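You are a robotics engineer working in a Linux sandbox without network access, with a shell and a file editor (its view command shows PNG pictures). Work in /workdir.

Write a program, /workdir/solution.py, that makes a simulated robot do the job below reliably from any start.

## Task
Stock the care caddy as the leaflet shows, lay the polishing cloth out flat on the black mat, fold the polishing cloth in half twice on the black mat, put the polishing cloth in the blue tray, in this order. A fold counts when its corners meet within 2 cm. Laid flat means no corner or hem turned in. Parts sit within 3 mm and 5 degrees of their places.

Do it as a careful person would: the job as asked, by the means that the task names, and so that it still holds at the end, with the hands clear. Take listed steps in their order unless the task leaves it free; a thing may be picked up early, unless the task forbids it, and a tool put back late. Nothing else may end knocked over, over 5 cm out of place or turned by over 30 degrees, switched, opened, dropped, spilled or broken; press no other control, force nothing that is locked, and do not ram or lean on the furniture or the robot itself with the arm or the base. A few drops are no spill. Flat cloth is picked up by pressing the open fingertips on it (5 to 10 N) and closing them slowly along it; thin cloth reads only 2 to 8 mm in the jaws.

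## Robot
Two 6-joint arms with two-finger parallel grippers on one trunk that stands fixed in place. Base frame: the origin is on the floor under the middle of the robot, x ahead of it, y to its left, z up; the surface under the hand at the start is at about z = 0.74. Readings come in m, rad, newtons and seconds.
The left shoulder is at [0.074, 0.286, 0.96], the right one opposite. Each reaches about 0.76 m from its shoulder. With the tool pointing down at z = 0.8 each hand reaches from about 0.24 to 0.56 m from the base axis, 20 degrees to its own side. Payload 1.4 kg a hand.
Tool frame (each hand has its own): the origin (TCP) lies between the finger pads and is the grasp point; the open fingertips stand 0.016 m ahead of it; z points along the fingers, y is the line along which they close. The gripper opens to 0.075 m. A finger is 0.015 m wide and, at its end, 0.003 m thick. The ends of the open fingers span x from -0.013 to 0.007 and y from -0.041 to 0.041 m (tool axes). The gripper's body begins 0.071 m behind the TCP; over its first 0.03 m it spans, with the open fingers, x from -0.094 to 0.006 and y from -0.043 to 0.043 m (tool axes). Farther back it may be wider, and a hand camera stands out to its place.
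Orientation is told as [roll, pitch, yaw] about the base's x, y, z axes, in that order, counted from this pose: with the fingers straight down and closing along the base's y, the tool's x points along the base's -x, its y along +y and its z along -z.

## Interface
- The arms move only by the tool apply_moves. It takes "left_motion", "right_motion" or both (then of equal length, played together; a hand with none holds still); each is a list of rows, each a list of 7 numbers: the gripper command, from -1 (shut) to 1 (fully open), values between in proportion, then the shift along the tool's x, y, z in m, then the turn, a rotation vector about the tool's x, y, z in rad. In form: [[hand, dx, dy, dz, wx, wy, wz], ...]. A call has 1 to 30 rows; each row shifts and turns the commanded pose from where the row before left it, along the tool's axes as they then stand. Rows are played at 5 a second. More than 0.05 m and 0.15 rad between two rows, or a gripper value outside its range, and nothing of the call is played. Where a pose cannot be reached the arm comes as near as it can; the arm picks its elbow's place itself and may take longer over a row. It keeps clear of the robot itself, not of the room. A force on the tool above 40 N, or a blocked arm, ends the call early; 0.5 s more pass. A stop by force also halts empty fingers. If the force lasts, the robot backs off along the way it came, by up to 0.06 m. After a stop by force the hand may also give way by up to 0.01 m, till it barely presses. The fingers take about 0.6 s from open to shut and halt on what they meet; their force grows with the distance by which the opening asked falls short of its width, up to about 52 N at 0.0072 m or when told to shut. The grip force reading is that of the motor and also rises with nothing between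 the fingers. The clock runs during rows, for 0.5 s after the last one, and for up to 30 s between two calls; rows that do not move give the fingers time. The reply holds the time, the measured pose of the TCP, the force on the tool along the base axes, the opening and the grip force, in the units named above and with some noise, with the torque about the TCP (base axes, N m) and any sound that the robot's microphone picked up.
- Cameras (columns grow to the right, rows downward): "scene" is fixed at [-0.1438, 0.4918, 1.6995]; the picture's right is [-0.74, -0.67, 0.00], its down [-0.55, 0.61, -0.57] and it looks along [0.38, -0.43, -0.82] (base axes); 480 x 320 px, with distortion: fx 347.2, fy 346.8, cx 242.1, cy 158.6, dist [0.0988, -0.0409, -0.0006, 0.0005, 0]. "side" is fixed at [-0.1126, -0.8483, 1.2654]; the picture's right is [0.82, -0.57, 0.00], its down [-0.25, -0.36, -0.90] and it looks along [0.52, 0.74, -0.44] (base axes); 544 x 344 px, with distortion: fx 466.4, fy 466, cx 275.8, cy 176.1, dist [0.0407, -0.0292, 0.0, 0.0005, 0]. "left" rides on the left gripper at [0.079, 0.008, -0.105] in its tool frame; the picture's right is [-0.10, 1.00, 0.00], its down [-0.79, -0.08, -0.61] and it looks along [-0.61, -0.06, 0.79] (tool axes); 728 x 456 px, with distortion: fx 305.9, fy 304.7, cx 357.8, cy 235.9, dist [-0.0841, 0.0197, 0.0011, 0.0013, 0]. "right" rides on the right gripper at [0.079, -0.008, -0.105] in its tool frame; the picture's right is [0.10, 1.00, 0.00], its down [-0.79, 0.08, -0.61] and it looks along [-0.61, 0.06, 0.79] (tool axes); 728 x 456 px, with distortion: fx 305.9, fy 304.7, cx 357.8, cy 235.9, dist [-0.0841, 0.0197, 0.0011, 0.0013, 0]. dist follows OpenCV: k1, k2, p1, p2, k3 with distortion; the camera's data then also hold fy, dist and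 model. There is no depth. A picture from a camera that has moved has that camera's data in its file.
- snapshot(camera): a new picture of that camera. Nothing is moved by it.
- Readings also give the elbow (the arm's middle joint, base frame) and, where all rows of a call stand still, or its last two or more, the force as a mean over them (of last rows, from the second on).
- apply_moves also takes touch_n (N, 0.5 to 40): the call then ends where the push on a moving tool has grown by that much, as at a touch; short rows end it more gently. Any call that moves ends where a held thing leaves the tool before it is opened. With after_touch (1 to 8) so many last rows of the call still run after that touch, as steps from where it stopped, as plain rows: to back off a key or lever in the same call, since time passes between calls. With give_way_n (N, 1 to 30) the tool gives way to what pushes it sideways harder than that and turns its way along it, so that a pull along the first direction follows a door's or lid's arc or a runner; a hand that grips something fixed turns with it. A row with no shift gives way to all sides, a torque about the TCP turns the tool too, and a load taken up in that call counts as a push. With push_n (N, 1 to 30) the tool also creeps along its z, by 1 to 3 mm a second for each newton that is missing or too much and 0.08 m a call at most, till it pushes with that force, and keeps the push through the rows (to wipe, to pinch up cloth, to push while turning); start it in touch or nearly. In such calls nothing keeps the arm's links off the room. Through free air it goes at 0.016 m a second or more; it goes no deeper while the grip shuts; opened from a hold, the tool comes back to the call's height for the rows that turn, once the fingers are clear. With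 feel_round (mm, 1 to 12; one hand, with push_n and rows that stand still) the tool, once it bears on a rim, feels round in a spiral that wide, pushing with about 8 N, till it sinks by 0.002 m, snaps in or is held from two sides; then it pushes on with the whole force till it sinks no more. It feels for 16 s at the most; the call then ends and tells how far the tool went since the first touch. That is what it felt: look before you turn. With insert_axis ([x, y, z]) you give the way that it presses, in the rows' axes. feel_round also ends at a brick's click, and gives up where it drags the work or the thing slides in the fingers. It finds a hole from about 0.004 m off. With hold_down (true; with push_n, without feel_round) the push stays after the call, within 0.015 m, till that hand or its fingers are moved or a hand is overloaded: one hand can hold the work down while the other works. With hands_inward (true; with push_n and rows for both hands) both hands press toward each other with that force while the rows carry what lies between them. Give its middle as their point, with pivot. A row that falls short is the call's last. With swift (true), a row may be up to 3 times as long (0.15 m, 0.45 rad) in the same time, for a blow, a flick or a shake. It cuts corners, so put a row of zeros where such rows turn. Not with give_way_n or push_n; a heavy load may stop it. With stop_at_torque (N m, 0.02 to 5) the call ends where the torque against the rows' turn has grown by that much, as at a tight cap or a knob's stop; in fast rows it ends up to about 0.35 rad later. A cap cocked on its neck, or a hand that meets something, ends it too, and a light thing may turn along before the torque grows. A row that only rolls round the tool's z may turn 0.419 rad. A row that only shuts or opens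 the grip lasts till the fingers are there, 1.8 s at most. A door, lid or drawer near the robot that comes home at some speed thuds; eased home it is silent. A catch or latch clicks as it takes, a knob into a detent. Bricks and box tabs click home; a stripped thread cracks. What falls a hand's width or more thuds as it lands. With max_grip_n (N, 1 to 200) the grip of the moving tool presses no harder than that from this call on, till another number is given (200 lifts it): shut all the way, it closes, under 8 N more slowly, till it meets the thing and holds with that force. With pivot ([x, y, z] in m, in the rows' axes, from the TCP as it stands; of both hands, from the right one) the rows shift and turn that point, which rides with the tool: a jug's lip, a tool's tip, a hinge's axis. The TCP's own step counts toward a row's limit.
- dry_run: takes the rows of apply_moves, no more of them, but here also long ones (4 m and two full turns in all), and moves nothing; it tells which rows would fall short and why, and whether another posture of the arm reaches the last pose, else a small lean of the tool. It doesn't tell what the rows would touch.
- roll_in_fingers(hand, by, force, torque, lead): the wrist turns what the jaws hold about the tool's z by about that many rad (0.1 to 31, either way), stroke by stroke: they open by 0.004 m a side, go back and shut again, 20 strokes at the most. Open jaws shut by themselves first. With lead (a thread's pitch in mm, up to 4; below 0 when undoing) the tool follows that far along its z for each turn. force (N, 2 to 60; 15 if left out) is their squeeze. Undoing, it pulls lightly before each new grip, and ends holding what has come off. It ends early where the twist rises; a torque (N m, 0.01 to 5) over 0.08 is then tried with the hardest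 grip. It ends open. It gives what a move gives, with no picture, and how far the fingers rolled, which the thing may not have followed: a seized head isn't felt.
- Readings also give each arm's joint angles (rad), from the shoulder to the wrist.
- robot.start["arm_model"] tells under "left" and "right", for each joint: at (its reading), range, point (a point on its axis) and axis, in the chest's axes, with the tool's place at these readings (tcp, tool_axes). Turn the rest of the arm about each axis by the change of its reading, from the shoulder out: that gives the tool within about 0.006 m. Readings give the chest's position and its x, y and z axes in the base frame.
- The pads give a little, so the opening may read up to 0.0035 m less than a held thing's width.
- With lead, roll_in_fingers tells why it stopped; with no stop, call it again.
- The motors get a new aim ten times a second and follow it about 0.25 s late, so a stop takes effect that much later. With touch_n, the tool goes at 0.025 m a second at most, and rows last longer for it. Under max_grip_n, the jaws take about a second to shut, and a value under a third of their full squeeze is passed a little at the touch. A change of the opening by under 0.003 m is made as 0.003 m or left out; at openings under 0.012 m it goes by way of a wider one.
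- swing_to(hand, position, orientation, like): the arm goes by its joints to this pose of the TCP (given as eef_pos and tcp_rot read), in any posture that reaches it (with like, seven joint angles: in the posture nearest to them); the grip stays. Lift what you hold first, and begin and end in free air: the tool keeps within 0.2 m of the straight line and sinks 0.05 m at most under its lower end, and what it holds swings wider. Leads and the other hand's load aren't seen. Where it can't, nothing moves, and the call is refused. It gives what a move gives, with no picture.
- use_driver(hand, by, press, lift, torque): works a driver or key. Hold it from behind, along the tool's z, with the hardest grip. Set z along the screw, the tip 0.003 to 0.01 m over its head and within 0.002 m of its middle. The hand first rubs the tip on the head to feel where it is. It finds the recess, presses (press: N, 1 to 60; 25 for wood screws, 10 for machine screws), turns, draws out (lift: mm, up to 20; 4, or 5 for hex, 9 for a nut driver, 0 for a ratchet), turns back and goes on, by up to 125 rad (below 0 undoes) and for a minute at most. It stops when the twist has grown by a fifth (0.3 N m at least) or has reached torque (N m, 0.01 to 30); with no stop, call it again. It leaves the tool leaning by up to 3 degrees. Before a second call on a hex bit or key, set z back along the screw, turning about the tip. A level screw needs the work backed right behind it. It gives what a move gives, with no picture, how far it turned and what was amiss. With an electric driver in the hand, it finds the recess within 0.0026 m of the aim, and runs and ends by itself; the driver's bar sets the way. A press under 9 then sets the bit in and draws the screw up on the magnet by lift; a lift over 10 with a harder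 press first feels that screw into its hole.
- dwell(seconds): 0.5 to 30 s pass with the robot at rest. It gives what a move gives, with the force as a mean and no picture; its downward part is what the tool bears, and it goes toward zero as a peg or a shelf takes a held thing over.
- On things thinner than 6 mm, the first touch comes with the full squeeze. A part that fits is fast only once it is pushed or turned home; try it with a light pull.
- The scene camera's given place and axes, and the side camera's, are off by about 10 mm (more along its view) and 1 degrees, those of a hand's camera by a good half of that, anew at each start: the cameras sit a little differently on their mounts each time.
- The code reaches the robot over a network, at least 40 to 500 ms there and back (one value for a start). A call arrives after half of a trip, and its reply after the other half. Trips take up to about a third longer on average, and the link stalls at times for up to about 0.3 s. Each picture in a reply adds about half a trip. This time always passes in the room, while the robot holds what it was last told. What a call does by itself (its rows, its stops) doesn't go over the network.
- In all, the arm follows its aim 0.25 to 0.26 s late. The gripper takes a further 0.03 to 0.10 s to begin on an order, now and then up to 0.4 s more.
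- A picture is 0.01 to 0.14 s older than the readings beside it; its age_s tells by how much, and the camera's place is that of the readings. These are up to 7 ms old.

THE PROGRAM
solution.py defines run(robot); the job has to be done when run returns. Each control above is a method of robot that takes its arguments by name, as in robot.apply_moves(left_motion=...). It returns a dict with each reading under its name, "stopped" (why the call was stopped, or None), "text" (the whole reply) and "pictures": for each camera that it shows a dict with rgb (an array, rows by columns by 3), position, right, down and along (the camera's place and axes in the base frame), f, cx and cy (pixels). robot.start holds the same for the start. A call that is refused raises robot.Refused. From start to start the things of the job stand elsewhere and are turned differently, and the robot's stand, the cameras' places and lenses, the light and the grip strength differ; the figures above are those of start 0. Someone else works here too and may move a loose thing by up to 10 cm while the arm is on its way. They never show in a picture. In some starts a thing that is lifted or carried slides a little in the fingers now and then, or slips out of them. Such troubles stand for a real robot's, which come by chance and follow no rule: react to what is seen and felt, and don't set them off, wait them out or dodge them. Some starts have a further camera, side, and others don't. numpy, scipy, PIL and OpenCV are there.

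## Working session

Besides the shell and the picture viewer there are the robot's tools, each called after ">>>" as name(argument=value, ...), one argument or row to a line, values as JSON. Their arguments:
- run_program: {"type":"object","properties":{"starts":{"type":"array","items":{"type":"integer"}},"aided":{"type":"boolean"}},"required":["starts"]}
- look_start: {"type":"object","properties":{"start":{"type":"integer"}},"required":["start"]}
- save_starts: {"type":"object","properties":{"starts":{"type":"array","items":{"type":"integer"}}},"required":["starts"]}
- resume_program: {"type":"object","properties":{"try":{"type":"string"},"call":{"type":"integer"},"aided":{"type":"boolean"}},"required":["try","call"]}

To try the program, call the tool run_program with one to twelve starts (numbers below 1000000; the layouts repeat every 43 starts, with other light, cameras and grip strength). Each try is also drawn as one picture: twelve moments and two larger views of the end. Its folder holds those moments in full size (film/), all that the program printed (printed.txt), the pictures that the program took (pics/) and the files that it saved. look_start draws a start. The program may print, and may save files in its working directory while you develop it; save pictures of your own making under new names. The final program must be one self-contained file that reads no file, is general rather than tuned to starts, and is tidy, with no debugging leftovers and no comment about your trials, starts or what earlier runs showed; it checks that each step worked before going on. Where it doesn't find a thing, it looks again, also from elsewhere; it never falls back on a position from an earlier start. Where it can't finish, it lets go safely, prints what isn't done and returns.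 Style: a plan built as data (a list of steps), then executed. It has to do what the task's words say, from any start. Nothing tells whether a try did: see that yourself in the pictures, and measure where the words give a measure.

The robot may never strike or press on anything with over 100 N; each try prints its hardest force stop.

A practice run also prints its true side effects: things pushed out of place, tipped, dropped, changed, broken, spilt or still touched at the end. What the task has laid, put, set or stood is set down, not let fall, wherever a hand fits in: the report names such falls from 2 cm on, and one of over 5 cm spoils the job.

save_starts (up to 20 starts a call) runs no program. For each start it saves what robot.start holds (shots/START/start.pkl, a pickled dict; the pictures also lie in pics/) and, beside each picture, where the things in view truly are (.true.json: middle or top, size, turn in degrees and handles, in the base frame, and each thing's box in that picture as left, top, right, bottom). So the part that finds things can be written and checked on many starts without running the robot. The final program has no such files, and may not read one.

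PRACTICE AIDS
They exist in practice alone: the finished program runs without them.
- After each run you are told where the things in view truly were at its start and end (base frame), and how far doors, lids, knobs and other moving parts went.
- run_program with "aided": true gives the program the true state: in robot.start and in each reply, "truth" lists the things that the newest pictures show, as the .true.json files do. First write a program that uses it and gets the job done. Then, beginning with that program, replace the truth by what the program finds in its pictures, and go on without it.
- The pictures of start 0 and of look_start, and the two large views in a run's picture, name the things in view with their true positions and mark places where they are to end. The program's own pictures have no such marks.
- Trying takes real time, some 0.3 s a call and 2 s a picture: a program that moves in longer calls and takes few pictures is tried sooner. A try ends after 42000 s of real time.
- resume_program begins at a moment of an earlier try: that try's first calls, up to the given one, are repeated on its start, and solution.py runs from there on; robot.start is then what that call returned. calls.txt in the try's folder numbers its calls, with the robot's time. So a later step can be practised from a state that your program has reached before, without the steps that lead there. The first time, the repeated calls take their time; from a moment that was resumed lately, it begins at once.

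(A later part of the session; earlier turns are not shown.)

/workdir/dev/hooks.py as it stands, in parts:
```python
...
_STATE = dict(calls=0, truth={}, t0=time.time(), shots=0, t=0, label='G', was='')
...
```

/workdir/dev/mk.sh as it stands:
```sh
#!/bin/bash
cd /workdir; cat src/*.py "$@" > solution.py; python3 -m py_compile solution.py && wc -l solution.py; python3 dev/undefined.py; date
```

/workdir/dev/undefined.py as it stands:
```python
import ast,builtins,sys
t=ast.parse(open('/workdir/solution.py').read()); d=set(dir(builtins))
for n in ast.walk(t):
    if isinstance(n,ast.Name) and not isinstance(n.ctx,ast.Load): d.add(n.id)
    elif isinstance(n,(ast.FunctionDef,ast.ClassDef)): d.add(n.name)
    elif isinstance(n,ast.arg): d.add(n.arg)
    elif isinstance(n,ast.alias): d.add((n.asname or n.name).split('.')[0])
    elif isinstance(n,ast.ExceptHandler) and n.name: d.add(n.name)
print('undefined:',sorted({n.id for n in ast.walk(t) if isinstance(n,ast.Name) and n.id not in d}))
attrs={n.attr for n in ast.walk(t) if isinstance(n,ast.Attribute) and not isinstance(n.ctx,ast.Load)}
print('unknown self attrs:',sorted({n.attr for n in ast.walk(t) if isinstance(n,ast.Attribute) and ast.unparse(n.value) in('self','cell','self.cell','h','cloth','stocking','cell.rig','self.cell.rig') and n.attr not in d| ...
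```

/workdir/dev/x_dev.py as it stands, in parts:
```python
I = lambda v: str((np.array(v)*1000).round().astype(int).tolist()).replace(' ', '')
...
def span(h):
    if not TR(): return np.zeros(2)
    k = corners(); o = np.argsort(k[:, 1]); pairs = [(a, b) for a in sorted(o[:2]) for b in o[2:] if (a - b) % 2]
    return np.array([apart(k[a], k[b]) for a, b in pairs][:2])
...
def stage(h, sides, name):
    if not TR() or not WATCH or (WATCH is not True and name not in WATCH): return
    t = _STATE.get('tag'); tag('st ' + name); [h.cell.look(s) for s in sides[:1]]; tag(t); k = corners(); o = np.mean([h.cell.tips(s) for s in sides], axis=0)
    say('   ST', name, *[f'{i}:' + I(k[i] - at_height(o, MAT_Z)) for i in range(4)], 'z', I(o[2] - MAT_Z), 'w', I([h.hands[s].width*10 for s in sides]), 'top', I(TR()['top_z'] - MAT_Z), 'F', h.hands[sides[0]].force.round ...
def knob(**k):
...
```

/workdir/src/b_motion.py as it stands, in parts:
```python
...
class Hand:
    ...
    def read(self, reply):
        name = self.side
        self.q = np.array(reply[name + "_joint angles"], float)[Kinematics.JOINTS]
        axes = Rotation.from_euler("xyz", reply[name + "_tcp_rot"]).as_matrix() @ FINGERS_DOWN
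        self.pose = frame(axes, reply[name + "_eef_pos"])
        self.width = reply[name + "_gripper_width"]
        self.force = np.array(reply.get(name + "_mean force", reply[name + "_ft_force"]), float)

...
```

```bash
cd /workdir; cut -c1-260 runs/166_start5/log.txt
```

```text
[149 t273.9 r11] STATE Fr open 0.52 area 0.0424 sides [146,290,143,290] fill 0.987 dent 1 yaw -0 box [147,292] mat 1 MEET {21:9,30:2} z [7,1,3,9] xy [[53,-148],[63,137],[54,137],[52,-149]]
[154 t283.8 r37]    stand deep 29 aside -21 z 49 F [-0.4  0.1  3.5]
[159 t291.6 r115] TRY 1 r lean 3 W 52 in 17 F 12 tilt 2,10 slid [1,2] | w 3.8 came [[21,20],[30,18]] ok | spans [285,285] off [-5,0] tails [[-127,117],[-118,119]]
[161 t293.7 r141] ERROR File "solution.py", line 2962, in first_step | File "solution.py", line 2705, in fold_again | File "solution.py", line 2672, in pinch_far_hems | File "solution.py", line 3035, in stage | File "solution.py", line 2992, in stage | KeyErro
[161 t293.7 r141] END
```

```bash
cd /workdir; python3 - <<'E'
p='dev/x_dev.py'; s=open(p).read()
s=s.replace(", *(['true', I(_STATE['span'] - span(h))] if name in ('far', 'again') else []))",")")
open(p,'w').write(s)
E
echo "167 153_start5 146 look('F');knob(FORCED=0);h.fold_again();look('G')" >> dev/resume.txt; dev/mk.sh dev/hooks.py dev/x_dev.py dev/x_w.py
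```

```text
3051 solution.py
undefined: []
unknown self attrs: ['__dict__', 'mem']
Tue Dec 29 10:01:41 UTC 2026
```

>>> resume_program(
  try="153_start5",
  call=146,
  aided=true,
)

```text
start 5: the program ran to its end; ended at 335 s after 33 calls; force stops 0; side effects: none; picture: runs/167_start5/film.png
truly, at the start (base frame, m): floor oil bottle middle [0.219, -0.456, 0.79], turned -174.0 degrees; beeswax jar middle [0.288, -0.432, 0.76], turned 9.0 degrees; felt buffer middle [0.3, -0.551, 0.764], turned -9.0 degrees; light stain pot middle [0.24, -0.352, 0.763], turned -49.0 degrees; dark stain pot middle [0.279, -0.297, 0.763], turned -172.0 degrees; polishing cloth middle [0.47, 0.301, 0.76], its own corners [[0.431, 0.285, 0.741], [0.487, 0.192, 0.741], [0.421, 0.252, 0.747], [0.538, 0.385, 0.743]], 22% lying open; black mat top [0.353, -0.07, 0.744], turned -90.0 degrees; tray top [0.283, 0.285, 0.744], turned -92.0 degrees; care caddy middle [0.423, -0.395, 0.753], turned -90.0 degrees; blue tray middle [0.283, 0.285, 0.75], turned -92.0 degrees; leaflet middle [0.679, -0.193, 0.873], turned -100.0 degrees
truly, at the end (base frame, m): floor oil bottle middle [0.219, -0.456, 0.79], turned -174.0 degrees; beeswax jar middle [0.288, -0.432, 0.76], turned 9.0 degrees; felt buffer middle [0.3, -0.551, 0.764], turned -9.0 degrees; light stain pot middle [0.24, -0.352, 0.763], turned -49.0 degrees; dark stain pot middle [0.279, -0.297, 0.763], turned -172.0 degrees; polishing cloth middle [0.388, 0.009, 0.748], its own corners [[0.457, -0.059, 0.753], [0.459, -0.057, 0.747], [0.46, -0.049, 0.746], [0.465, -0.042, 0.754]], 27% lying open; black mat top [0.353, -0.07, 0.744], turned -90.0 degrees; tray top [0.283, 0.285, 0.744],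 turned -92.0 degrees; blue tray middle [0.283, 0.285, 0.75], turned -92.0 degrees; care caddy middle [0.423, -0.395, 0.753], turned -90.0 degrees
```

```bash
cd /workdir; cut -c1-260 runs/167_start5/log.txt; N=130 H=40 dev/cs.sh 164 217 2>/dev/null | head -5; cat dev/cs.sh
```

```text
[149 t273.9 r11] STATE Fr open 0.52 area 0.0424 sides [146,290,143,290] fill 0.981 dent 1 yaw -0 box [148,292] mat 1 MEET {21:9,30:2} z [7,1,3,9] xy [[53,-148],[63,137],[54,137],[52,-149]]
[154 t283.9 r38]    stand deep 18 aside -18 z 49 F [-0.7 -0.3  4. ]
[159 t291.7 r118] TRY 1 r lean 4 W 52 in 16 F 12 tilt 5,16 slid [2,3] | w 3.6 came [[20,23],[29,21]] ok | spans [286,286] off [-5,0] tails [[-126,117],[-118,119]]
[161 t294.0 r147]    ST far 0:[13,-127,7] 1:[20,116,1] 2:[12,118,3] 3:[17,-119,8] z 14 w [36] top 25 F [-2. -0. -0.]
[164 t300.1 r216]    near [30,-6,3] edge -26 ends 293 [-22,292,0] hand [103,6,13]
[172 t314.2 r400]    ST lay3 0:[56,-17,45] 1:[65,4,45] 2:[59,4,48] 3:[70,-20,59] z 174 w [34,27] top 187 F [-2. -1. -0.]
[179 t333.7 r556] STATE Gr open 0.27 area 0.0220 sides [155,150,143,144] fill 0.948 dent 2 yaw 6 box [154,150] mat 1 at [[-3,-7,9],[-1,-5,3],[0,3,2],[5,10,10]] MAX 19 xy 19
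[179 t333.7 r556] END
== start217 [497 t763.3 r1656 downs=6
[41 t51.1 r123]   RESULT floor oil bottle True [1,1] [0.752, 0.852] 0
[87 t100.2 r226]   RESULT beeswax jar True [2,0] [0.752, 0.792] 0
[121 t142.5 r319]   RESULT felt buffer False [1,-1] [0.752, 0.8] 0
[148 t196.3 r436] RIGHTED True
#!/bin/bash
for d in /workdir/runs/$1_start*; do echo "== ${d##*_} $(tail -1 $d/log.txt | cut -d']' -f1) downs=$(grep -c ' down ' $d/log.txt)"; grep -E "RESULT|note|TROUBLE|NOT FOUND|PUT BACK|Error|File|LYING|RIGHT" $d/log.txt | grep -vE "RESULT.*True True \[[ -]*[012]\. +-?[012]\.\] \[0.752, [0-9.]*\] [012]$" | grep -v dry_run | cut -c1-${N:-200} | head -${H:-12}; done; date
```

```bash
cd /workdir; cat src/j_stocking.py
```

```text
class Carry:
    """A way to move a part: the hand's poses at both ends and between, the part's width there and the opening for it."""

    def __init__(self, cost, grip, end, width, opening):
        self.cost, self.grip, self.end, self.width, self.opening = cost, grip, end, width, opening
        self.stations = None


class Stocking:
    """Finding the parts and standing each in its hole, with the right hand."""

    SIDE = "right"
    STANCES = [(0.17, 0.24, 0.0), (0.13, 0.24, -0.7), (0.13, 0.24, 0.7), (0.03, 0.22, 0.0), (0.24, 0.3, -0.3)]
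    DIP = 0.003  # how far a slanted part's near edge lies below the middle of its foot
    # The way of a part's foot into its hole, as (outward, upward, slant) from the middle of the rim.
    ENTRY = (0.006, 0.009, 1)
    DIVE = [(0.004, 0.0, 1), (-0.003, -0.005, 1), (-0.001, -0.009, 0), (0.0, -HOLE_DEPTH - 0.003, 0)]
    TRIES = [(0, 0), (0, 0), (0.002, 0.0015), (0.002, -0.0015), (-0.003, 0)]  # outward and sideways of where the hole is seen

    def __init__(self, cell):
        self.cell, self.hand, self.things = cell, cell.hands[self.SIDE], cell.room.things
        self.loose, self.poses = list(PARTS), {}
        self.spent = {part: [] for part in PARTS}
        self.way = self.held = None

    def note(self, part, pose):
        self.poses[part] = pose
        self.things[part.name] = part.post(pose)

    def forget(self, part):
        self.poses.pop(part, None)
        self.things.pop(part.name, None)

    def note_caddy(self, caddy):
        self.cell.caddy = caddy
        self.things["caddy"] = Block(*caddy.box())
        for part in set(PARTS) - set(self.loose):
            self.note(part, self.seat_of(part))

    def seat_of(self, part):
        return standing(self.cell.caddy.hole(part.name) - HOLE_DEPTH * UP)

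    def stands(self, part):
        pose = self.poses[part]
        return pose[2, 2] > 0.99 and pose[2, 3] < MAT_Z + 0.003 and self.things["caddy"].distance(pose[:3, 3]) > 0.005

    def masked(self, view):
        """Pixels that the parts cover."""
        return np.any([view.hidden] + [view.covered_by(part.post(pose).corners(), 3) for part, pose in self.poses.items()], axis=0)

    def spot(self, view):
        """Notes where the picture shows loose parts standing on the table, and returns those."""
        found = []
        for part in self.loose:
            for foot in part.candidates(view, self.cell.mat.place + [-0.02, -0.28, 0], (0.28, 0.42), 18):
                pose = standing(at_height(foot, self.cell.ground(foot)))
                if self.things["caddy"].distance(foot + 0.01 * UP) > 0.005 and part.oddness(view, pose[None])[0] < 11:
                    seen, share = part.match(view, pose, (4, 3), [0.01, 0.01, 0.003] + [0.001] * 3)
                    found.append((min(share, 0.75) - part.oddness(view, seen[None])[0] / 14, part, at_height(seen[:3, 3], pose[2, 3])))
        taken = {}
        for score, part, foot in sorted(found, key=lambda f: -f[0]):
            if score > 0.25 and part not in taken and all(apart(foot, at) > 0.028 for at in taken.values()):
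                taken[part] = foot
                self.note(part, standing(foot))
        return set(taken)

    def spot_tumbled(self, part, views, centre, half, least):
        """Notes how the pictures show a part lying; true if they do."""
        found = []
        for view in views:
            own = view.hidden
            view.hidden = np.any([own] + [view.covered_by(thing.corners()) for name, thing in self.things.items()
                                          if name == "leaflet" or name in HOLES and name != part.name], axis=0)
            found.append(part.tumbled(view, centre, half))
            view.hidden = own
        score, pose = max(found, key=lambda f: f[0])
        say('  tumbled', part.name, [round(f[0], 2) for f in found], pose is not None and (apply(pose, part.height / 2 * UP), pose[:3, 2]), TR(part.name))
        if score > least:
            self.note(part, frame(rot(math.acos(pose[2, 2]) * unit(np.cross(UP, pose[:3, 2]))) @ rot(heading(pose[:3, 2]) * UP), pose[:3, 3]))
        return score > least

    def search(self, part):
        """Looks for the loose parts, from one place after another till it has seen them all; true if it saw this one."""
        cell, seen, views = self.cell, set(), []
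        for stance in self.STANCES:
            view = cell.look_at(self.SIDE, cell.caddy.place, *stance)
            if not seen:
                score, caddy = locate(view, Caddy, cell.caddy.place, 0.13, 30, self.masked(view))
                if score > 0.3 and apart(caddy.place, cell.caddy.place) > 0.012:
                    cell.caddy = caddy
                if not self.poses:
                    cell.learn([view], [cell.mat, cell.caddy])
                self.note_caddy(cell.caddy)
            seen |= self.spot(view)
            views.append(view)
            if len(seen) == len(self.loose):
                return True
        for beside in (0.2, -0.2, None):
            seen |= {other for other in self.loose
                     if other not in seen and self.spot_tumbled(other, views, cell.caddy.place - [0.06, 0, 0], 0.36, 0.52)}
            if part in seen or beside is None:
                return part in seen
            views = [cell.look_at(self.SIDE, cell.caddy.place + [0, beside, 0], back, 0.22, 3 * beside) for back in (0.15, 0.0)]
            seen |= self.spot(views[0]) | self.spot(views[1])

    @staticmethod
    def holding(part, pose, yaw, lean):
        """The hand's pose when it holds the part at this pose."""
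        return pose @ frame(tool_axes(yaw, lean), part.grip_height * UP)

    def slant(self, part, outward):
        """The turn that leans a part's top toward the robot."""
        return math.asin(self.DIP / part.radius) * np.cross(outward, UP)

    def tightness(self, part, poses, lean, width, skip=()):
        """Yaws at which the hand can come down on a part that stands at these poses, with a cost for each."""
        foot = poses[0][:3, 3]
        radial = self.cell.radial(self.SIDE, foot)
        yaws = radial + np.radians(np.arange(-105, 106, 15))
        grips = np.array([raised(self.holding(part, pose, yaws, lean), rise) for pose in poses for rise in (0.0, 0.025, 0.06)])
        room = self.cell.room_at(self.SIDE, grips, width, (part.name, *skip)).min(axis=0)
        eyes = (grips[2] @ self.cell.arms[self.SIDE].mount())[:, :3, 3]
        blind = eyes[:, 0] + (foot[0] - part.radius - eyes[:, 0]) * (eyes[:, 2] - TRUNK_Z) / (eyes[:, 2] - foot[2]) < TRUNK_X + 0.008
        return [(120 * max(0.016 - r, 0) + 0.15 * abs(yaw - radial) + 2 * b, yaw) for r, yaw, b in zip(room, yaws, blind) if r > 0.001]

    def ways_to_hole(self, part):
        """All ways to carry a standing part into its hole."""
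        pose, seat, opening = self.poses[part], self.seat_of(part), min(OPEN_WIDTH, part.grip_width + 0.024)
        entry = seat @ frame(rot(self.slant(part, level(self.cell.radial(self.SIDE, seat[:3, 3])))), HOLE_DEPTH * UP)
        ways = []
        for lean in np.radians([0, 8, 16, 24, 32]):
            placings = [(cost, yaw, self.holding(part, seat, yaw, lean))
                        for cost, yaw in self.tightness(part, [seat, entry], lean, part.free_width, ["caddy"])]
            for picking, first in self.tightness(part, [pose], lean, opening):
                grip = self.holding(part, pose, first, lean)
                ways += [Carry(picking + 1.5 * placing + abs(lean - 0.15) + 0.1 * abs(last - first), grip, end, part.grip_width, opening)
                         for placing, last, end in placings]
        return ways

    def tumbled_grips(self, part):
        """The likeliest grips on a tumbled part, across it or end to end, as (cost, pose in its axes, width, opening)."""
        cell, side, pose = self.cell, self.SIDE, self.poses[part]
        yaws, leans, backs = map(np.ravel, np.meshgrid(np.radians(np.arange(0, 360, 30)), np.radians(np.arange(-180, 180, 6)), (0.002, 0.008)))
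        hands = frame(tool_axes(yaws, leans), np.zeros(3)) @ standing(-np.outer(backs, UP))
        kinds = [(0.5 * np.abs(leans), standing((part.grip_height - 0.004) * UP), part.grip_width),
                 (2 + 99 * np.abs(np.sin(yaws)), frame(rot([math.pi / 2, 0, 0]), part.height / 2 * UP), part.height)]
        kinds += [(2 + 0.5 * np.abs(leans), standing((low + high) / 2 * UP), 2 * radius)
                  for low, high, radius in part.walls if 2 * radius < part.grip_width - 0.01]
        found = []
        for cost, centre, width in kinds:
            for spare in [spare for spare in (0.021, 0.008) if width + spare <= OPEN_WIDTH + 1e-6]:
                poses = pose @ centre @ hands
                middles, radii = cell.balls(side, poses, width + spare)
                room = np.min([cell.room_at(side, raised(poses, rise), width + spare, [part.name]) for rise in (0.0, 0.025, 0.06)], axis=0)
                free = (np.min(middles[..., 2] - radii, axis=1) > cell.ground(pose[:3, 3]) + 0.001) & (poses[:, 2, 2] < -0.6)
                costs = cost + 100 * np.maximum(0.014 - room, 0) + 20 * backs + 2 * np.abs(poses[:, 2, 1]) - 90 * spare
                found += [(costs[i], centre @ hands[i], width, width + spare) for i in np.flatnonzero(free & (room > -0.002) & (costs < 9))]
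        return sorted(found, key=lambda f: f[0])[:40]

    def ways_to_mat(self, part):
        """Ways to stand a part on the mat, or else to lay it there the way it is best taken."""
        cell, side, pose, ways = self.cell, self.SIDE, self.poses[part], []
        for picking, grip, width, opening in self.tumbled_grips(part):
            for spot in cell.mat.place + [[0.04, -0.11, 0], [-0.04, -0.11, 0], [-0.11, -0.11, 0]]:
                inward = cell.radial(side, spot) + math.pi
                turns = [(4 * abs(tilt), rot(yaw * UP) @ rot(tilt * grip[:3, 1])) for yaw in np.radians(np.arange(0, 360, 15))
                         for tilt in (0.0, 0.1, -0.1, 0.2, -0.2) if abs(grip[2, 1]) < 0.5]
                turns += [(4 + 0.2 * abs(aside) + 20 * abs(spot[0] - 0.39), rot((inward + aside - heading(pose[:3, 2])) * UP) @ pose[:3, :3])
                          for aside in (0.0, 0.8, -0.8, 1.6, -1.6)]
                axes = np.array([turn for _, turn in turns])
                lowest = (part.corners() @ axes[:, 2].T).min(axis=0)
                ends = frame(axes, at_height(spot, MAT_Z - 0.002) - np.outer(lowest, UP)) @ grip
                room = np.min([cell.room_at(side, raised(ends, rise), opening, [part.name]) for rise in (0.0, 0.06)], axis=0)
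                ways += [Carry(picking + cost + 60 * max(0.014 - r, 0) + 0.2 * gap(pose @ grip, end)[1] + 5 * max(0.3 - spot[0], 0),
                               pose @ grip, end, width, opening) for (cost, _), r, end in zip(turns, room, ends) if r > 0.003]
        return ways

    def route(self, part, way):
        """Poses that carry the part from above its grip to above its end, as low as the way is clear; or None."""
        points = apply(inverse(way.grip) @ self.poses[part], part.corners())
        aside = np.cross(UP, unit((way.end - way.grip)[:3, 3] * [1, 1, 0]))
        for height, detour in sorted(((h, d) for h in (0.782, 0.812, 0.835, 0.865) for d in (0, 0.05, -0.05, 0.1, -0.1)),
                                     key=lambda choice: choice[0] + 0.2 * abs(choice[1])):
            stations = [raised(pose, max(0.0, height - apply(pose, points)[:, 2].min()))
                        for pose in (way.grip, shifted(blend(way.grip, way.end, 0.5), detour * aside), way.end)]
            fine = np.vstack([blend(a, b, np.linspace(0, 1, 10)) for a, b in zip(stations, stations[1:])])
            room = self.cell.room_at(self.SIDE, fine, way.width, [part.name])
            clear = self.cell.room.distance(apply(fine, points), [part.name]).min(axis=1)
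            if all(space.min() > max(0.0, min(0.012, space[0] - 0.001, space[-1] - 0.001)) for space in (room, clear)):
                return stations
        return None

    def choose(self, part, ways, spent):
        """The cheapest of these ways that the robot can go, or None; grips like those already spent cost more."""
        refused = []
        for way in sorted(ways, key=lambda way: way.cost + sum(gap(way.grip, pose)[1] < 0.2 for pose in spent))[:300]:
            way.stations = not any(np.array_equal(way.grip, pose) for pose in refused) and self.route(part, way)
            if way.stations and not self.cell.can({self.SIDE: [raised(way.grip, 0.06), shifted(way.grip, [-0.004, 0, -0.002])]}, way.opening):
                refused.append(way.grip)
            elif way.stations and self.cell.can({self.SIDE: way.stations + [way.end]}, way.width):
                return way
        return None

    def plan(self, part, spent):
        """A way into the hole; or to the mat, for a better grip, where there is none or it keeps failing."""
        kinds = [self.ways_to_hole, self.ways_to_mat] if self.stands(part) else [self.ways_to_mat]
        for slack, kind in itertools.product((0.0, 0.012, 0.025), kinds[::-1] if len(spent) % 3 == 2 else kinds):
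            self.cell.room.slack = slack
            way = self.choose(part, kind(part), spent)
            self.cell.room.slack = 0.0
            if way:
                return way
        raise Trouble(f"there is no clear way to carry the {part.name}")

    def holds(self):
        return abs(self.hand.width - self.way.width + 0.001) < 0.007 and self.hand.grip < -0.9

    def grip(self):
        """Comes down on a part from just above and takes hold of it."""
        cell, side = self.cell, self.SIDE
        cell.move({side: raised(self.way.grip, 0.035)}, speed=0.1)
        cell.rig.trim([side], 0.002)
        if cell.move({side: self.way.grip}, speed=0.08, rest=1):
            return False
        cell.rig.trim([side])
        cell.set_grips({side: grip_for(self.way.width + 0.004)}, 2)
        cell.set_grips({side: -1.0}, 2)
        return self.holds()

    def fetch(self, part, spent):
        """Plans a way for the part and takes hold of it; false if it is no longer where it was."""
        cell, side = self.cell, self.SIDE
        for _ in range(4):
            known, stood = dict(self.poses), self.stands(part)
            way = self.way = self.plan(part, spent)
            try:
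                cell.travel({side: raised(way.grip, 0.06)}, {side: way.opening}, rest=1)
            except Hindered:
                break
            view = cell.look(side)
            if part not in self.spot(view) and not self.spot_tumbled(part, [view], way.grip[:3, 3], 0.06, 0.5 if stood else 0.35):
                break
            gripped = apply(inverse(known[part]), way.grip[:3, 3]) * UP
            moves = {other: apply(pose, gripped) - apply(known.get(other, np.eye(4)), gripped) for other, pose in self.poses.items()}
            if np.linalg.norm(list(moves.values()), axis=1).max() < 0.015 and known[part][:3, 2] @ self.poses[part][:3, 2] > 0.97:
                way.grip, way.stations[0] = shifted(way.grip, moves[part]), shifted(way.stations[0], moves[part])
                if not self.grip():
                    self.let_go(way.opening)
                    break
                self.held = inverse(cell.pose(side)) @ self.poses[part]
                self.held[1, 3] -= apply(self.held, gripped)[1]
                self.forget(part)
                return True
        spent.append(way.grip)
        return False

    def see_held(self, part, view):
        """Puts right how the part lies in the hand."""
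        eye, found = view.mount[:3, 3], []
        for starts in (guesses((0, 0.008, 0.001), (2, 0.006, 0.002)), guesses((0, 0.006, 0.0015), (2, 0.004, 0.002), (4, 0.35, 0.05)),
                       guesses((0, 0.018, 0.002), (2, 0.018, 0.002), (4, 0.2, 0.1))):
            seen = match_outline(view, part, lambda six: inverse(view.mount) @ nudge(six) @ self.held, (5, 3, 2),
                                 [0.01, 0.003, 0.01, 0.05, 0.3, 0.001], starts=starts)
            found += [(seen[2], shifted(nudge(seen[0]) @ self.held, part.BLUR * eye))] if seen else []
            if seen and seen[2] > 0.62:
                break
        share, held = max(found, key=lambda f: f[0], default=(0.0, None))
        say('  held', round(share, 2), len(found), held is not None and np.degrees(held[:2, 2]))
        if share > 0.4:
            self.held = held

    def see_caddy(self, view, hidden):
        """How the hand truly stands to the caddy, as a shift in its own axes; None if the caddy is not there."""
        caddy = self.cell.caddy
        seen = sight(view, caddy, caddy.place, (6, 4, 3), [0.008] * 3 + [0.01] * 3, hidden, guesses((0, 0.016, 0.002), (1, 0.016, 0.002)))
        return nudge(seen[0]) if seen and seen[2] > 0.6 else None

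    def measure(self, part):
        """That shift, from a new picture of the held part over the caddy; None if either is gone."""
        view = self.cell.look(self.SIDE)
        self.see_held(part, view)
        fix = self.see_caddy(view, self.masked(view) | view.covered_by(apply(view.tool @ self.held, part.corners()), 4))
        return fix if self.holds() else None

    def outward(self):
        """The level direction in which the arm's three pitch joints move the hand."""
        return level(self.hand.arm.solve(self.cell.pose(self.SIDE))[0] * self.hand.arm.axes[0, 2])

    def foot_off(self, part, fix):
        """How far the held part's foot is outward of, beside and above the middle of its hole's rim."""
        off, outward = (self.cell.pose(self.SIDE) @ fix @ self.held)[:3, 3] - self.cell.caddy.hole(part.name), self.outward()
        return np.array([off @ outward, off @ np.cross(UP, outward), off[2]])

    def setting(self, foot, turn=(0, 0, 0), fix=np.eye(4)):
        """The hand's pose in which the held part has its foot at this point, and stands upright but for that turn."""
        axes = (self.cell.pose(self.SIDE) @ fix @ self.held)[:3, :3]
        upright = rot(math.acos(min(axes[2, 2], 1)) * unit(np.cross(axes[:, 2], UP))) @ axes
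        return frame(rot(turn) @ upright, foot) @ inverse(self.held) @ inverse(fix)

    def entering(self, part, fix, out, up, slant):
        foot = self.cell.caddy.hole(part.name) + out * self.outward() + up * UP
        return self.setting(foot, slant * self.slant(part, self.outward()), fix)

    def line_up(self, part, fix):
        """Swings the arm about its first joint till the part is neither left nor right of its hole."""
        lever = apart(self.cell.caddy.hole(part.name), self.hand.arm.base) * self.hand.arm.axes[0, 2]
        for _ in range(5):
            aside = self.foot_off(part, fix)[1]
            say('    aside', self.foot_off(part, fix) * 1000)
            if abs(aside) < 0.0006:
                return
            self.cell.bend(self.SIDE, [[-0.8 * aside / lever, 0, 0, 0, 0, 0]])

    def dive(self, part, fix):
        """Slides the part in aslant, near edge first, and stands it up on its way down, unless the rim stops it."""
        arm = self.hand.arm
        for station in self.DIVE:
            for _ in range(2):
                reading = self.cell.arms[self.SIDE].reading_for(self.entering(part, fix, *station))
                self.cell.bend(self.SIDE, [(arm.solve(reading) - arm.solve(self.hand.pose)) * [0, 1, 1, 1, 0, 0]], speed=0.03)
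                say('    at', station, self.foot_off(part, fix) * 1000, self.hand.force)
                short = self.foot_off(part, fix)[2] - max(station[1], -HOLE_DEPTH)
                if short < 0.003 or self.hand.force[2] > 5:
                    break
            if short > 0.0055 or not self.holds():
                return

    def seat(self, part):
        """Lowers the held part into its hole; true once a picture shows it on the hole's floor."""
        cell, side, first = self.cell, self.SIDE, self.held
        fix = self.measure(part)
        for out, aside in self.TRIES:
            if fix is None or first[:3, 2] @ self.held[:3, 2] < math.cos(0.3):
                return False
            cell.move({side: self.entering(part, fix, *self.ENTRY)}, speed=0.05, rest=1)
            fix = self.measure(part)
            if fix is None:
                return False
            fix = shifted(fix, -cell.pose(side)[:3, :3].T @ (out * self.outward() + aside * np.cross(UP, self.outward())))
            self.line_up(part, fix)
            self.dive(part, fix)
            tag('seated')
            fix = self.measure(part)
            tag('seat')
            say('  down', fix is not None and self.foot_off(part, fix) * 1000)
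            if fix is not None and self.foot_off(part, fix)[2] < 0.005 - HOLE_DEPTH:
                if self.foot_off(part, fix)[2] > 0.002 - HOLE_DEPTH:
                    cell.shift({side: -0.004 * UP}, speed=0.03)
                return True
            cell.shift({side: 0.015 * UP}, speed=0.05)
        return False

    def let_go(self, width):
        cell, side = self.cell, self.SIDE
        if self.hand.force[2] > 4:
            cell.shift({side: min(self.hand.force[2] - 2, 10) / 1500 * UP})
        cell.set_grips({side: max(self.hand.grip, grip_for(width))}, 3)
        pose = cell.pose(side)
        cell.move({side: shifted(pose, -0.06 * unit(pose[:3, 2] - UP))}, speed=0.1, persist=True)

    def put_back(self):
        """Carries the held part back to where it stood."""
        cell, side, spot = self.cell, self.SIDE, self.way.grip[:3, 3]
        cell.move({side: [raised(cell.pose(side), 0.02)] + self.way.stations[::-1]}, speed=0.1, persist=True)
        if self.holds():
            cell.move({side: self.setting(at_height(spot, cell.ground(spot) - 0.003))}, speed=0.06, rest=1)

    def set_down(self, part):
        """Lowers the held part on to the mat."""
        cell, side, end = self.cell, self.SIDE, self.way.end
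        self.see_held(part, cell.look(side))
        lowest = apply(end @ self.held, part.corners())[:, 2].min()
        cell.move({side: raised(end, MAT_Z - 0.003 - lowest)}, speed=0.05, rest=1)

    def seated(self, part, view):
        """Whether the picture shows the part upright in its hole."""
        seat = self.seat_of(part)
        fix = self.see_caddy(view, self.masked(view) | view.covered_by(part.post(seat).corners(), 3))
        if fix is not None:
            view.pose = view.tool @ fix @ view.mount
        pose, share = part.match(view, seat, (4, 3), [0.003, 0.003, 0.004, 0.03, 0.03, 0.001],
                                 starts=guesses((0, 0.003, 0.0015), (1, 0.003, 0.0015)))
        off, odd = apply(pose, part.height * UP) - apply(seat, part.height * UP), part.oddness(view, pose[None])[0]
        say('  seated?', off * 1000, np.degrees(pose[:2, 2]), round(share, 2), 'odd', round(odd, 1))
        return share - odd / 25 > 0.25 and np.linalg.norm(off) < 0.006 and pose[2, 2] > math.cos(0.09)

    def attempt(self, part):
        """Finds the part, takes it and carries it one way; true if it is then seen in its hole."""
        cell, side, spent = self.cell, self.SIDE, self.spent[part]
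        tag('search')
        if not self.search(part):
            raise Trouble(f"the {part.name} was not found")
        tag('fetch')
        if not self.fetch(part, spent):
            say('  fetch', part.name, False)
            return False
        way = self.way
        say('  fetch', part.name, True, str([np.round([*tips_of(p), math.degrees(heading(-p[:3, 0])), -math.degrees(math.asin(p[2, 0]))], 3).tolist() for p in (way.grip, way.end)]).replace(' ', ''), self.hand.width)
        tag('seat')
        carried = not cell.move({side: way.stations}, speed=0.1) and self.holds()
        if cell.ground(way.end[:3, 3]) == MAT_Z:
            if carried:
                self.set_down(part)
            self.let_go(way.opening)
            say('RIGHTED', carried)
            return False
        done = carried and self.seat(part)
        if not done and self.holds():
            spent += [way.grip, way.grip]
            say('PUT BACK')
            self.put_back()
        self.let_go(part.free_width if done else way.opening)
        tag('check' if done else 'lost')
        done = self.seated(part, cell.look(side)) or done and self.seated(part, cell.look_at(side, cell.caddy.place, 0.08, 0.15))
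        say('  RESULT', part.name, done, *part_truth(part))
        return done

    def stock(self, part):
        self.cell.travel({"left": self.cell.home("left")})
        if self.attempt(part):
            self.loose.remove(part)
            self.note(part, self.seat_of(part))

    def has_stocked(self, part):
        return part not in self.loose

    def put_down(self):
        if self.way and self.holds():
            self.put_back()
            self.let_go(self.way.opening)
```

```bash
cd /workdir; awk -F'[][ ]' '$2>86' runs/164_start217/log.txt | cut -c1-175 | head -90
```

```text
[87 t100.2 r226]   seated? [ 2.425  0.336 -1.227] [0.058 0.228] 0.82 odd 4.0
[87 t100.2 r226]   RESULT beeswax jar True [2,0] [0.752, 0.792] 0
[104 t116.0 r255]   fetch felt buffer True [[0.224,-0.307,0.768,27.572,-0.0],[0.388,-0.144,0.78,130.702,-0.0]] 0.0284
[106 t120.8 r270]   held 0.74 2 [-4.044  1.759]
[108 t123.1 r277]   held 0.74 1 [-3.978  1.915]
[108 t123.1 r277]     aside [1.825 2.996 8.024]
[109 t124.5 r279]     aside [1.688 0.113 7.853]
[110 t125.5 r281]     at (0.004, 0.0, 1) [4.945 0.166 1.163] [-0.1 -0.7  0.2]
[111 t126.5 r284]     at (-0.003, -0.005, 1) [ 0.226  0.498 -5.995] [ 1.   0.6 -0.1]
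[112 t127.6 r286]     at (-0.001, -0.009, 0) [-0.963 -0.178 -7.604] [-1.4  0.2 -0.2]
[113 t128.6 r288]     at (0.0, -0.017, 0) [  0.154  -0.248 -15.085] [-0.6  0.5  3.9]
[114 t128.6 r292]   held 0.55 3 [ 4.931 -0.055]
[114 t128.6 r293]   down [  0.196   1.1   -11.42 ]
[119 t136.3 r309]   seated? [ 3.089 -2.52   3.032] [ 5.064 -2.681] 0.79 odd 4.7
[121 t142.5 r319]   seated? [ 0.507 -0.76  -0.84 ] [-3.012 -1.199] 0.7 odd 12.1
[121 t142.5 r319]   RESULT felt buffer False [1,-1] [0.752, 0.8] 0
[132 t157.2 r361]   tumbled felt buffer [np.float64(0.43), np.float64(0.38), np.float64(0.43), np.float64(0.6), np.float64(0.46)] (array([ 0.383, -0.142,  0.782]), array([0.04
[136 t178.0 r397]   tumbled felt buffer [np.float64(0.67)] (array([ 0.389, -0.142,  0.783]), array([ 0.099, -0.032,  0.995])) {'name': 'felt buffer', 'centre': [0.388, -0.142,
[143 t187.6 r413]   fetch felt buffer True [[0.391,-0.144,0.785,136.664,1.185],[0.391,0.021,0.768,135.0,-0.0]] 0.0283
[145 t190.7 r424]   held 0.8 2 [-4.206  3.032]
[148 t196.3 r436] RIGHTED True
[165 t216.7 r475]   fetch felt buffer True [[0.39,0.032,0.772,44.109,16.0],[0.389,-0.143,0.78,-4.298,16.0]] 0.0283
[167 t219.7 r486]   held 0.74 1 [-17.259  -0.537]
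[169 t221.4 r491]   held 0.71 1 [-17.828   1.032]
[169 t221.4 r492]     aside [ 0.454 -1.343  5.56 ]
[170 t222.8 r495]     aside [-0.25  -0.113  4.595]
[171 t223.7 r498]     at (0.004, 0.0, 1) [ 5.275 -0.663  1.267] [ 0.  -0.1 -0.4]
[172 t224.8 r501]     at (-0.003, -0.005, 1) [-1.642 -0.738 -5.003] [ 0.7  0.9 -0.4]
[173 t225.8 r505]     at (-0.001, -0.009, 0) [-0.481 -0.512 -5.711] [-1.3  0.1  0.3]
[174 t226.6 r508]     at (-0.001, -0.009, 0) [-1.048 -0.674 -9.889] [ 0.3 -0.2  1. ]
[175 t227.6 r511]     at (0.0, -0.017, 0) [ -1.204  -0.809 -13.352] [-1.8 -0.5  4.1]
[176 t227.6 r515]   held 0.56 3 [-15.567   0.106]
[176 t227.6 r515]   down [  0.114  -0.175 -12.887]
[180 t234.6 r535]   seated? [ 1.221  0.03  -0.046] [-1.609 -0.088] 0.64 odd 9.6
[182 t236.7 r539]   seated? [ 0.929 -0.298 -0.562] [-2.624 -1.112] 0.74 odd 14.1
[182 t236.7 r539]   RESULT felt buffer False [1,0] [0.752, 0.8] 0
[193 t251.5 r575]   tumbled felt buffer [np.float64(0.42), np.float64(0.43), np.float64(0.45), np.float64(0.47), np.float64(0.45)] (array([ 0.45 , -0.269,  0.754]), array([-0.
[197 t264.1 r599]   tumbled felt buffer [np.float64(0.35), np.float64(0.44)] (array([ 0.468, -0.127,  0.758]), array([-0.888, -0.011, -0.46 ])) {'name': 'felt buffer', 'centre
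[201 t272.6 r616]   tumbled felt buffer [np.float64(0.56), np.float64(0.44)] (array([ 0.378, -0.151,  0.79 ]), array([-0.24 , -0.214,  0.947])) {'name': 'felt buffer', 'centre
[205 t283.6 r637]   tumbled felt buffer [np.float64(0.32)] (array([ 0.368, -0.215,  0.78 ]), array([-0.714, -0.104,  0.692])) {'name': 'felt buffer', 'centre': [0.388, -0.141,
[205 t283.6 r637]   fetch felt buffer False
[216 t299.8 r676]   tumbled felt buffer [np.float64(0.42), np.float64(0.63), np.float64(0.37), np.float64(0.35), np.float64(0.47)] (array([ 0.385, -0.14 ,  0.784]), array([-0.
[220 t318.5 r705]   tumbled felt buffer [np.float64(0.34)] (array([ 0.382, -0.139,  0.782]), array([ 0.304, -0.069,  0.95 ])) {'name': 'felt buffer', 'centre': [0.388, -0.141,
[220 t318.5 r705]   fetch felt buffer False
[231 t337.2 r743]   tumbled felt buffer [np.float64(0.42), np.float64(0.39), np.float64(0.41), np.float64(0.43), np.float64(0.46)] (array([ 0.389, -0.257,  0.775]), array([-0.
[235 t350.7 r764]   tumbled felt buffer [np.float64(0.34), np.float64(0.61)] (array([ 0.468, -0.12 ,  0.758]), array([0.894, 0.008, 0.448])) {'name': 'felt buffer', 'centre': 
[239 t357.7 r778]   tumbled felt buffer [np.float64(0.31)] (array([ 0.448, -0.121,  0.766]), array([-0.886, -0.054, -0.461])) {'name': 'felt buffer', 'centre': [0.388, -0.141,
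[239 t357.7 r778]   fetch felt buffer False
[250 t374.8 r824]   tumbled felt buffer [np.float64(0.41), np.float64(0.39), np.float64(0.39), np.float64(0.46), np.float64(0.44)] (array([ 0.452, -0.259,  0.788]), array([0.8
[254 t390.8 r851]   tumbled felt buffer [np.float64(0.45), np.float64(0.42)] (array([ 0.387, -0.14 ,  0.781]), array([-0.056,  0.039,  0.998])) {'name': 'felt buffer', 'centre
[258 t399.8 r872]   tumbled felt buffer [np.float64(0.54), np.float64(0.42)] (array([ 0.379, -0.151,  0.788]), array([-0.235, -0.208,  0.949])) {'name': 'felt buffer', 'centre
[262 t412.5 r897]   tumbled felt buffer [np.float64(0.33)] (array([ 0.422, -0.11 ,  0.76 ]), array([ 0.244, -0.815,  0.526])) {'name': 'felt buffer', 'centre': [0.388, -0.141,
[262 t412.5 r897]   fetch felt buffer False
[273 t429.8 r936]   tumbled felt buffer [np.float64(0.4), np.float64(0.39), np.float64(0.41), np.float64(0.64), np.float64(0.43)] (array([ 0.381, -0.144,  0.792]), array([-0. 
[277 t449.4 r969]   tumbled felt buffer [np.float64(0.48)] (array([ 0.379, -0.132,  0.772]), array([ 0.35 , -0.242,  0.905])) {'name': 'felt buffer', 'centre': [0.388, -0.141,
[281 t456.3 r986]   tumbled felt buffer [np.float64(0.53)] (array([ 0.388, -0.142,  0.78 ]), array([ 0.141, -0.006,  0.99 ])) {'name': 'felt buffer', 'centre': [0.388, -0.141,
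[285 t462.6 r1003]   tumbled felt buffer [np.float64(0.48)] (array([ 0.392, -0.142,  0.785]), array([0.053, 0.013, 0.999])) {'name': 'felt buffer', 'centre': [0.388, -0.141, 0
[290 t470.8 r1020]   fetch felt buffer True [[0.393,-0.143,0.787,147.764,1.055],[0.392,0.02,0.768,150.0,-6.0]] 0.0281
[292 t473.9 r1032]   held 0.84 1 [-4.031  3.244]
[295 t478.5 r1044] RIGHTED True
[302 t488.6 r1066]   tumbled felt buffer [np.float64(0.71)] (array([0.389, 0.024, 0.769]), array([-0.002, -0.009,  1.   ])) {'name': 'felt buffer', 'centre': [0.393, 0.019, 0.
[306 t496.2 r1081]   fetch felt buffer True [[0.391,0.025,0.773,28.756,16.0],[0.389,-0.143,0.78,-4.298,16.0]] 0.0282
[308 t499.0 r1089]   held 0.74 1 [-17.43   -0.462]
[310 t500.7 r1095]   held 0.74 1 [-17.956   0.318]
[310 t500.7 r1095]     aside [ 3.298 -1.64   7.992]
[311 t502.0 r1098]     aside [ 2.346 -0.631  7.191]
[312 t502.8 r1101]     aside [2.307 0.137 6.975]
[313 t503.9 r1103]     at (0.004, 0.0, 1) [6.226 0.226 1.757] [-0.5 -0.1  0.3]
[314 t504.9 r1106]     at (-0.003, -0.005, 1) [-0.91  -0.33  -5.395] [0.7 0.3 0.4]
[315 t505.9 r1109]     at (-0.001, -0.009, 0) [-1.123 -0.018 -7.2  ] [-1.  -0.5 -0.3]
[316 t506.9 r1112]     at (0.0, -0.017, 0) [ -0.56    0.263 -13.484] [-0.7 -0.8  4. ]
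[317 t506.9 r1115]   held 0.53 3 [-19.16   -0.091]
[317 t506.9 r1115]   down [ -1.526   0.99  -12.721]
[320 t512.4 r1131]   seated? [ 0.762  0.039 -0.076] [-1.701 -0.115] 0.56 odd 6.0
[320 t512.4 r1131]   RESULT felt buffer True [1,0] [0.752, 0.8] 0
[334 t527.1 r1160]   fetch light stain pot True [[0.353,-0.33,0.766,-6.508,8.0],[0.384,-0.205,0.778,-43.599,8.0]] 0.0287
[336 t529.9 r1168]   held 0.85 1 [-7.313  0.277]
[338 t531.6 r1174]   held 0.9 1 [-7.436  0.488]
[338 t531.6 r1174]     aside [ 5.151 -1.492  7.962]
[339 t533.0 r1177]     aside [ 5.344 -0.337  8.064]
[340 t534.0 r1179]     at (0.004, 0.0, 1) [ 3.427 -0.787 -0.38 ] [ 0.3  0.5 -0.3]
[341 t535.0 r1182]     at (-0.003, -0.005, 1) [-0.914 -0.432 -4.217] [ 1.  -0.4 -0.4]
[342 t536.1 r1185]     at (-0.001, -0.009, 0) [-1.583 -0.683 -7.742] [-1.   0.1  0.1]
[343 t537.1 r1188]     at (0.0, -0.017, 0) [ -0.553  -0.614 -13.534] [ 0.2 -0.3  5.3]
[344 t537.1 r1191]   held 0.59 3 [11.196 -1.623]
[344 t537.1 r1191]   down [ 4.215 -6.948 -8.797]
[345 t540.8 r1201] PUT BACK
[350 t548.3 r1218]   seated? [ 5.748  5.815 -3.837] [ 0.294 -1.45 ] 0.24 odd 24.0
[350 t548.3 r1218]   RESULT light stain pot False [-45,-133] [0.74, 0.787] 0
[364 t568.1 r1257]   fetch light stain pot True [[0.34,-0.336,0.764,30.0,-0.0],[0.388,0.021,0.766,30.0,-0.0]] 0.0285
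```

```bash
cd /workdir; awk -F'[][ ]' '$2>364' runs/164_start217/log.txt | cut -c1-170 | head -120
```

```text
[366 t573.3 r1276]   held 0.89 1 [-0.093  0.392]
[369 t578.0 r1285] RIGHTED True
[380 t595.6 r1319]   fetch light stain pot True [[0.388,0.022,0.768,30.0,-0.0],[0.388,0.021,0.766,30.0,-0.0]] 0.0285
[382 t597.0 r1323]   held 0.89 1 [0.693 0.165]
[386 t603.0 r1337] RIGHTED True
[398 t621.1 r1371]   fetch light stain pot True [[0.388,0.022,0.768,30.0,-0.0],[0.388,0.021,0.766,30.0,-0.0]] 0.0285
[400 t622.5 r1376]   held 0.83 1 [ 0.882 -0.214]
[403 t627.5 r1387] RIGHTED True
[420 t650.6 r1427]   fetch light stain pot True [[0.388,0.023,0.768,30.0,-0.0],[0.388,0.021,0.766,30.0,-0.0]] 0.0282
[422 t652.0 r1432]   held 0.88 1 [1.246 0.229]
[426 t657.8 r1443] RIGHTED True
[438 t676.5 r1482]   fetch light stain pot True [[0.388,0.022,0.768,30.0,-0.0],[0.388,0.021,0.766,30.0,-0.0]] 0.0284
[440 t677.9 r1487]   held 0.81 1 [ 0.71  -0.021]
[443 t683.1 r1497] RIGHTED True
[454 t700.2 r1531]   fetch light stain pot True [[0.387,0.023,0.768,30.0,-0.0],[0.388,0.021,0.766,30.0,-0.0]] 0.0285
[456 t701.6 r1536]   held 0.85 1 [0.551 0.341]
[459 t706.7 r1546] RIGHTED True
[472 t726.5 r1579]   fetch light stain pot True [[0.387,0.022,0.768,30.0,-0.0],[0.388,0.021,0.766,30.0,-0.0]] 0.0285
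[474 t728.0 r1584]   held 0.83 1 [ 0.515 -0.146]
[478 t733.8 r1596] RIGHTED True
[490 t752.5 r1633]   fetch light stain pot True [[0.387,0.023,0.768,30.0,-0.0],[0.388,0.021,0.766,30.0,-0.0]] 0.0285
[492 t754.0 r1638]   held 0.86 1 [0.68  0.207]
[496 t760.0 r1651] RIGHTED True
[496 t760.0 r1651] STOPPED a step could not be finished File "solution.py", line 2815, in run
[497 t763.3 r1656] END
```

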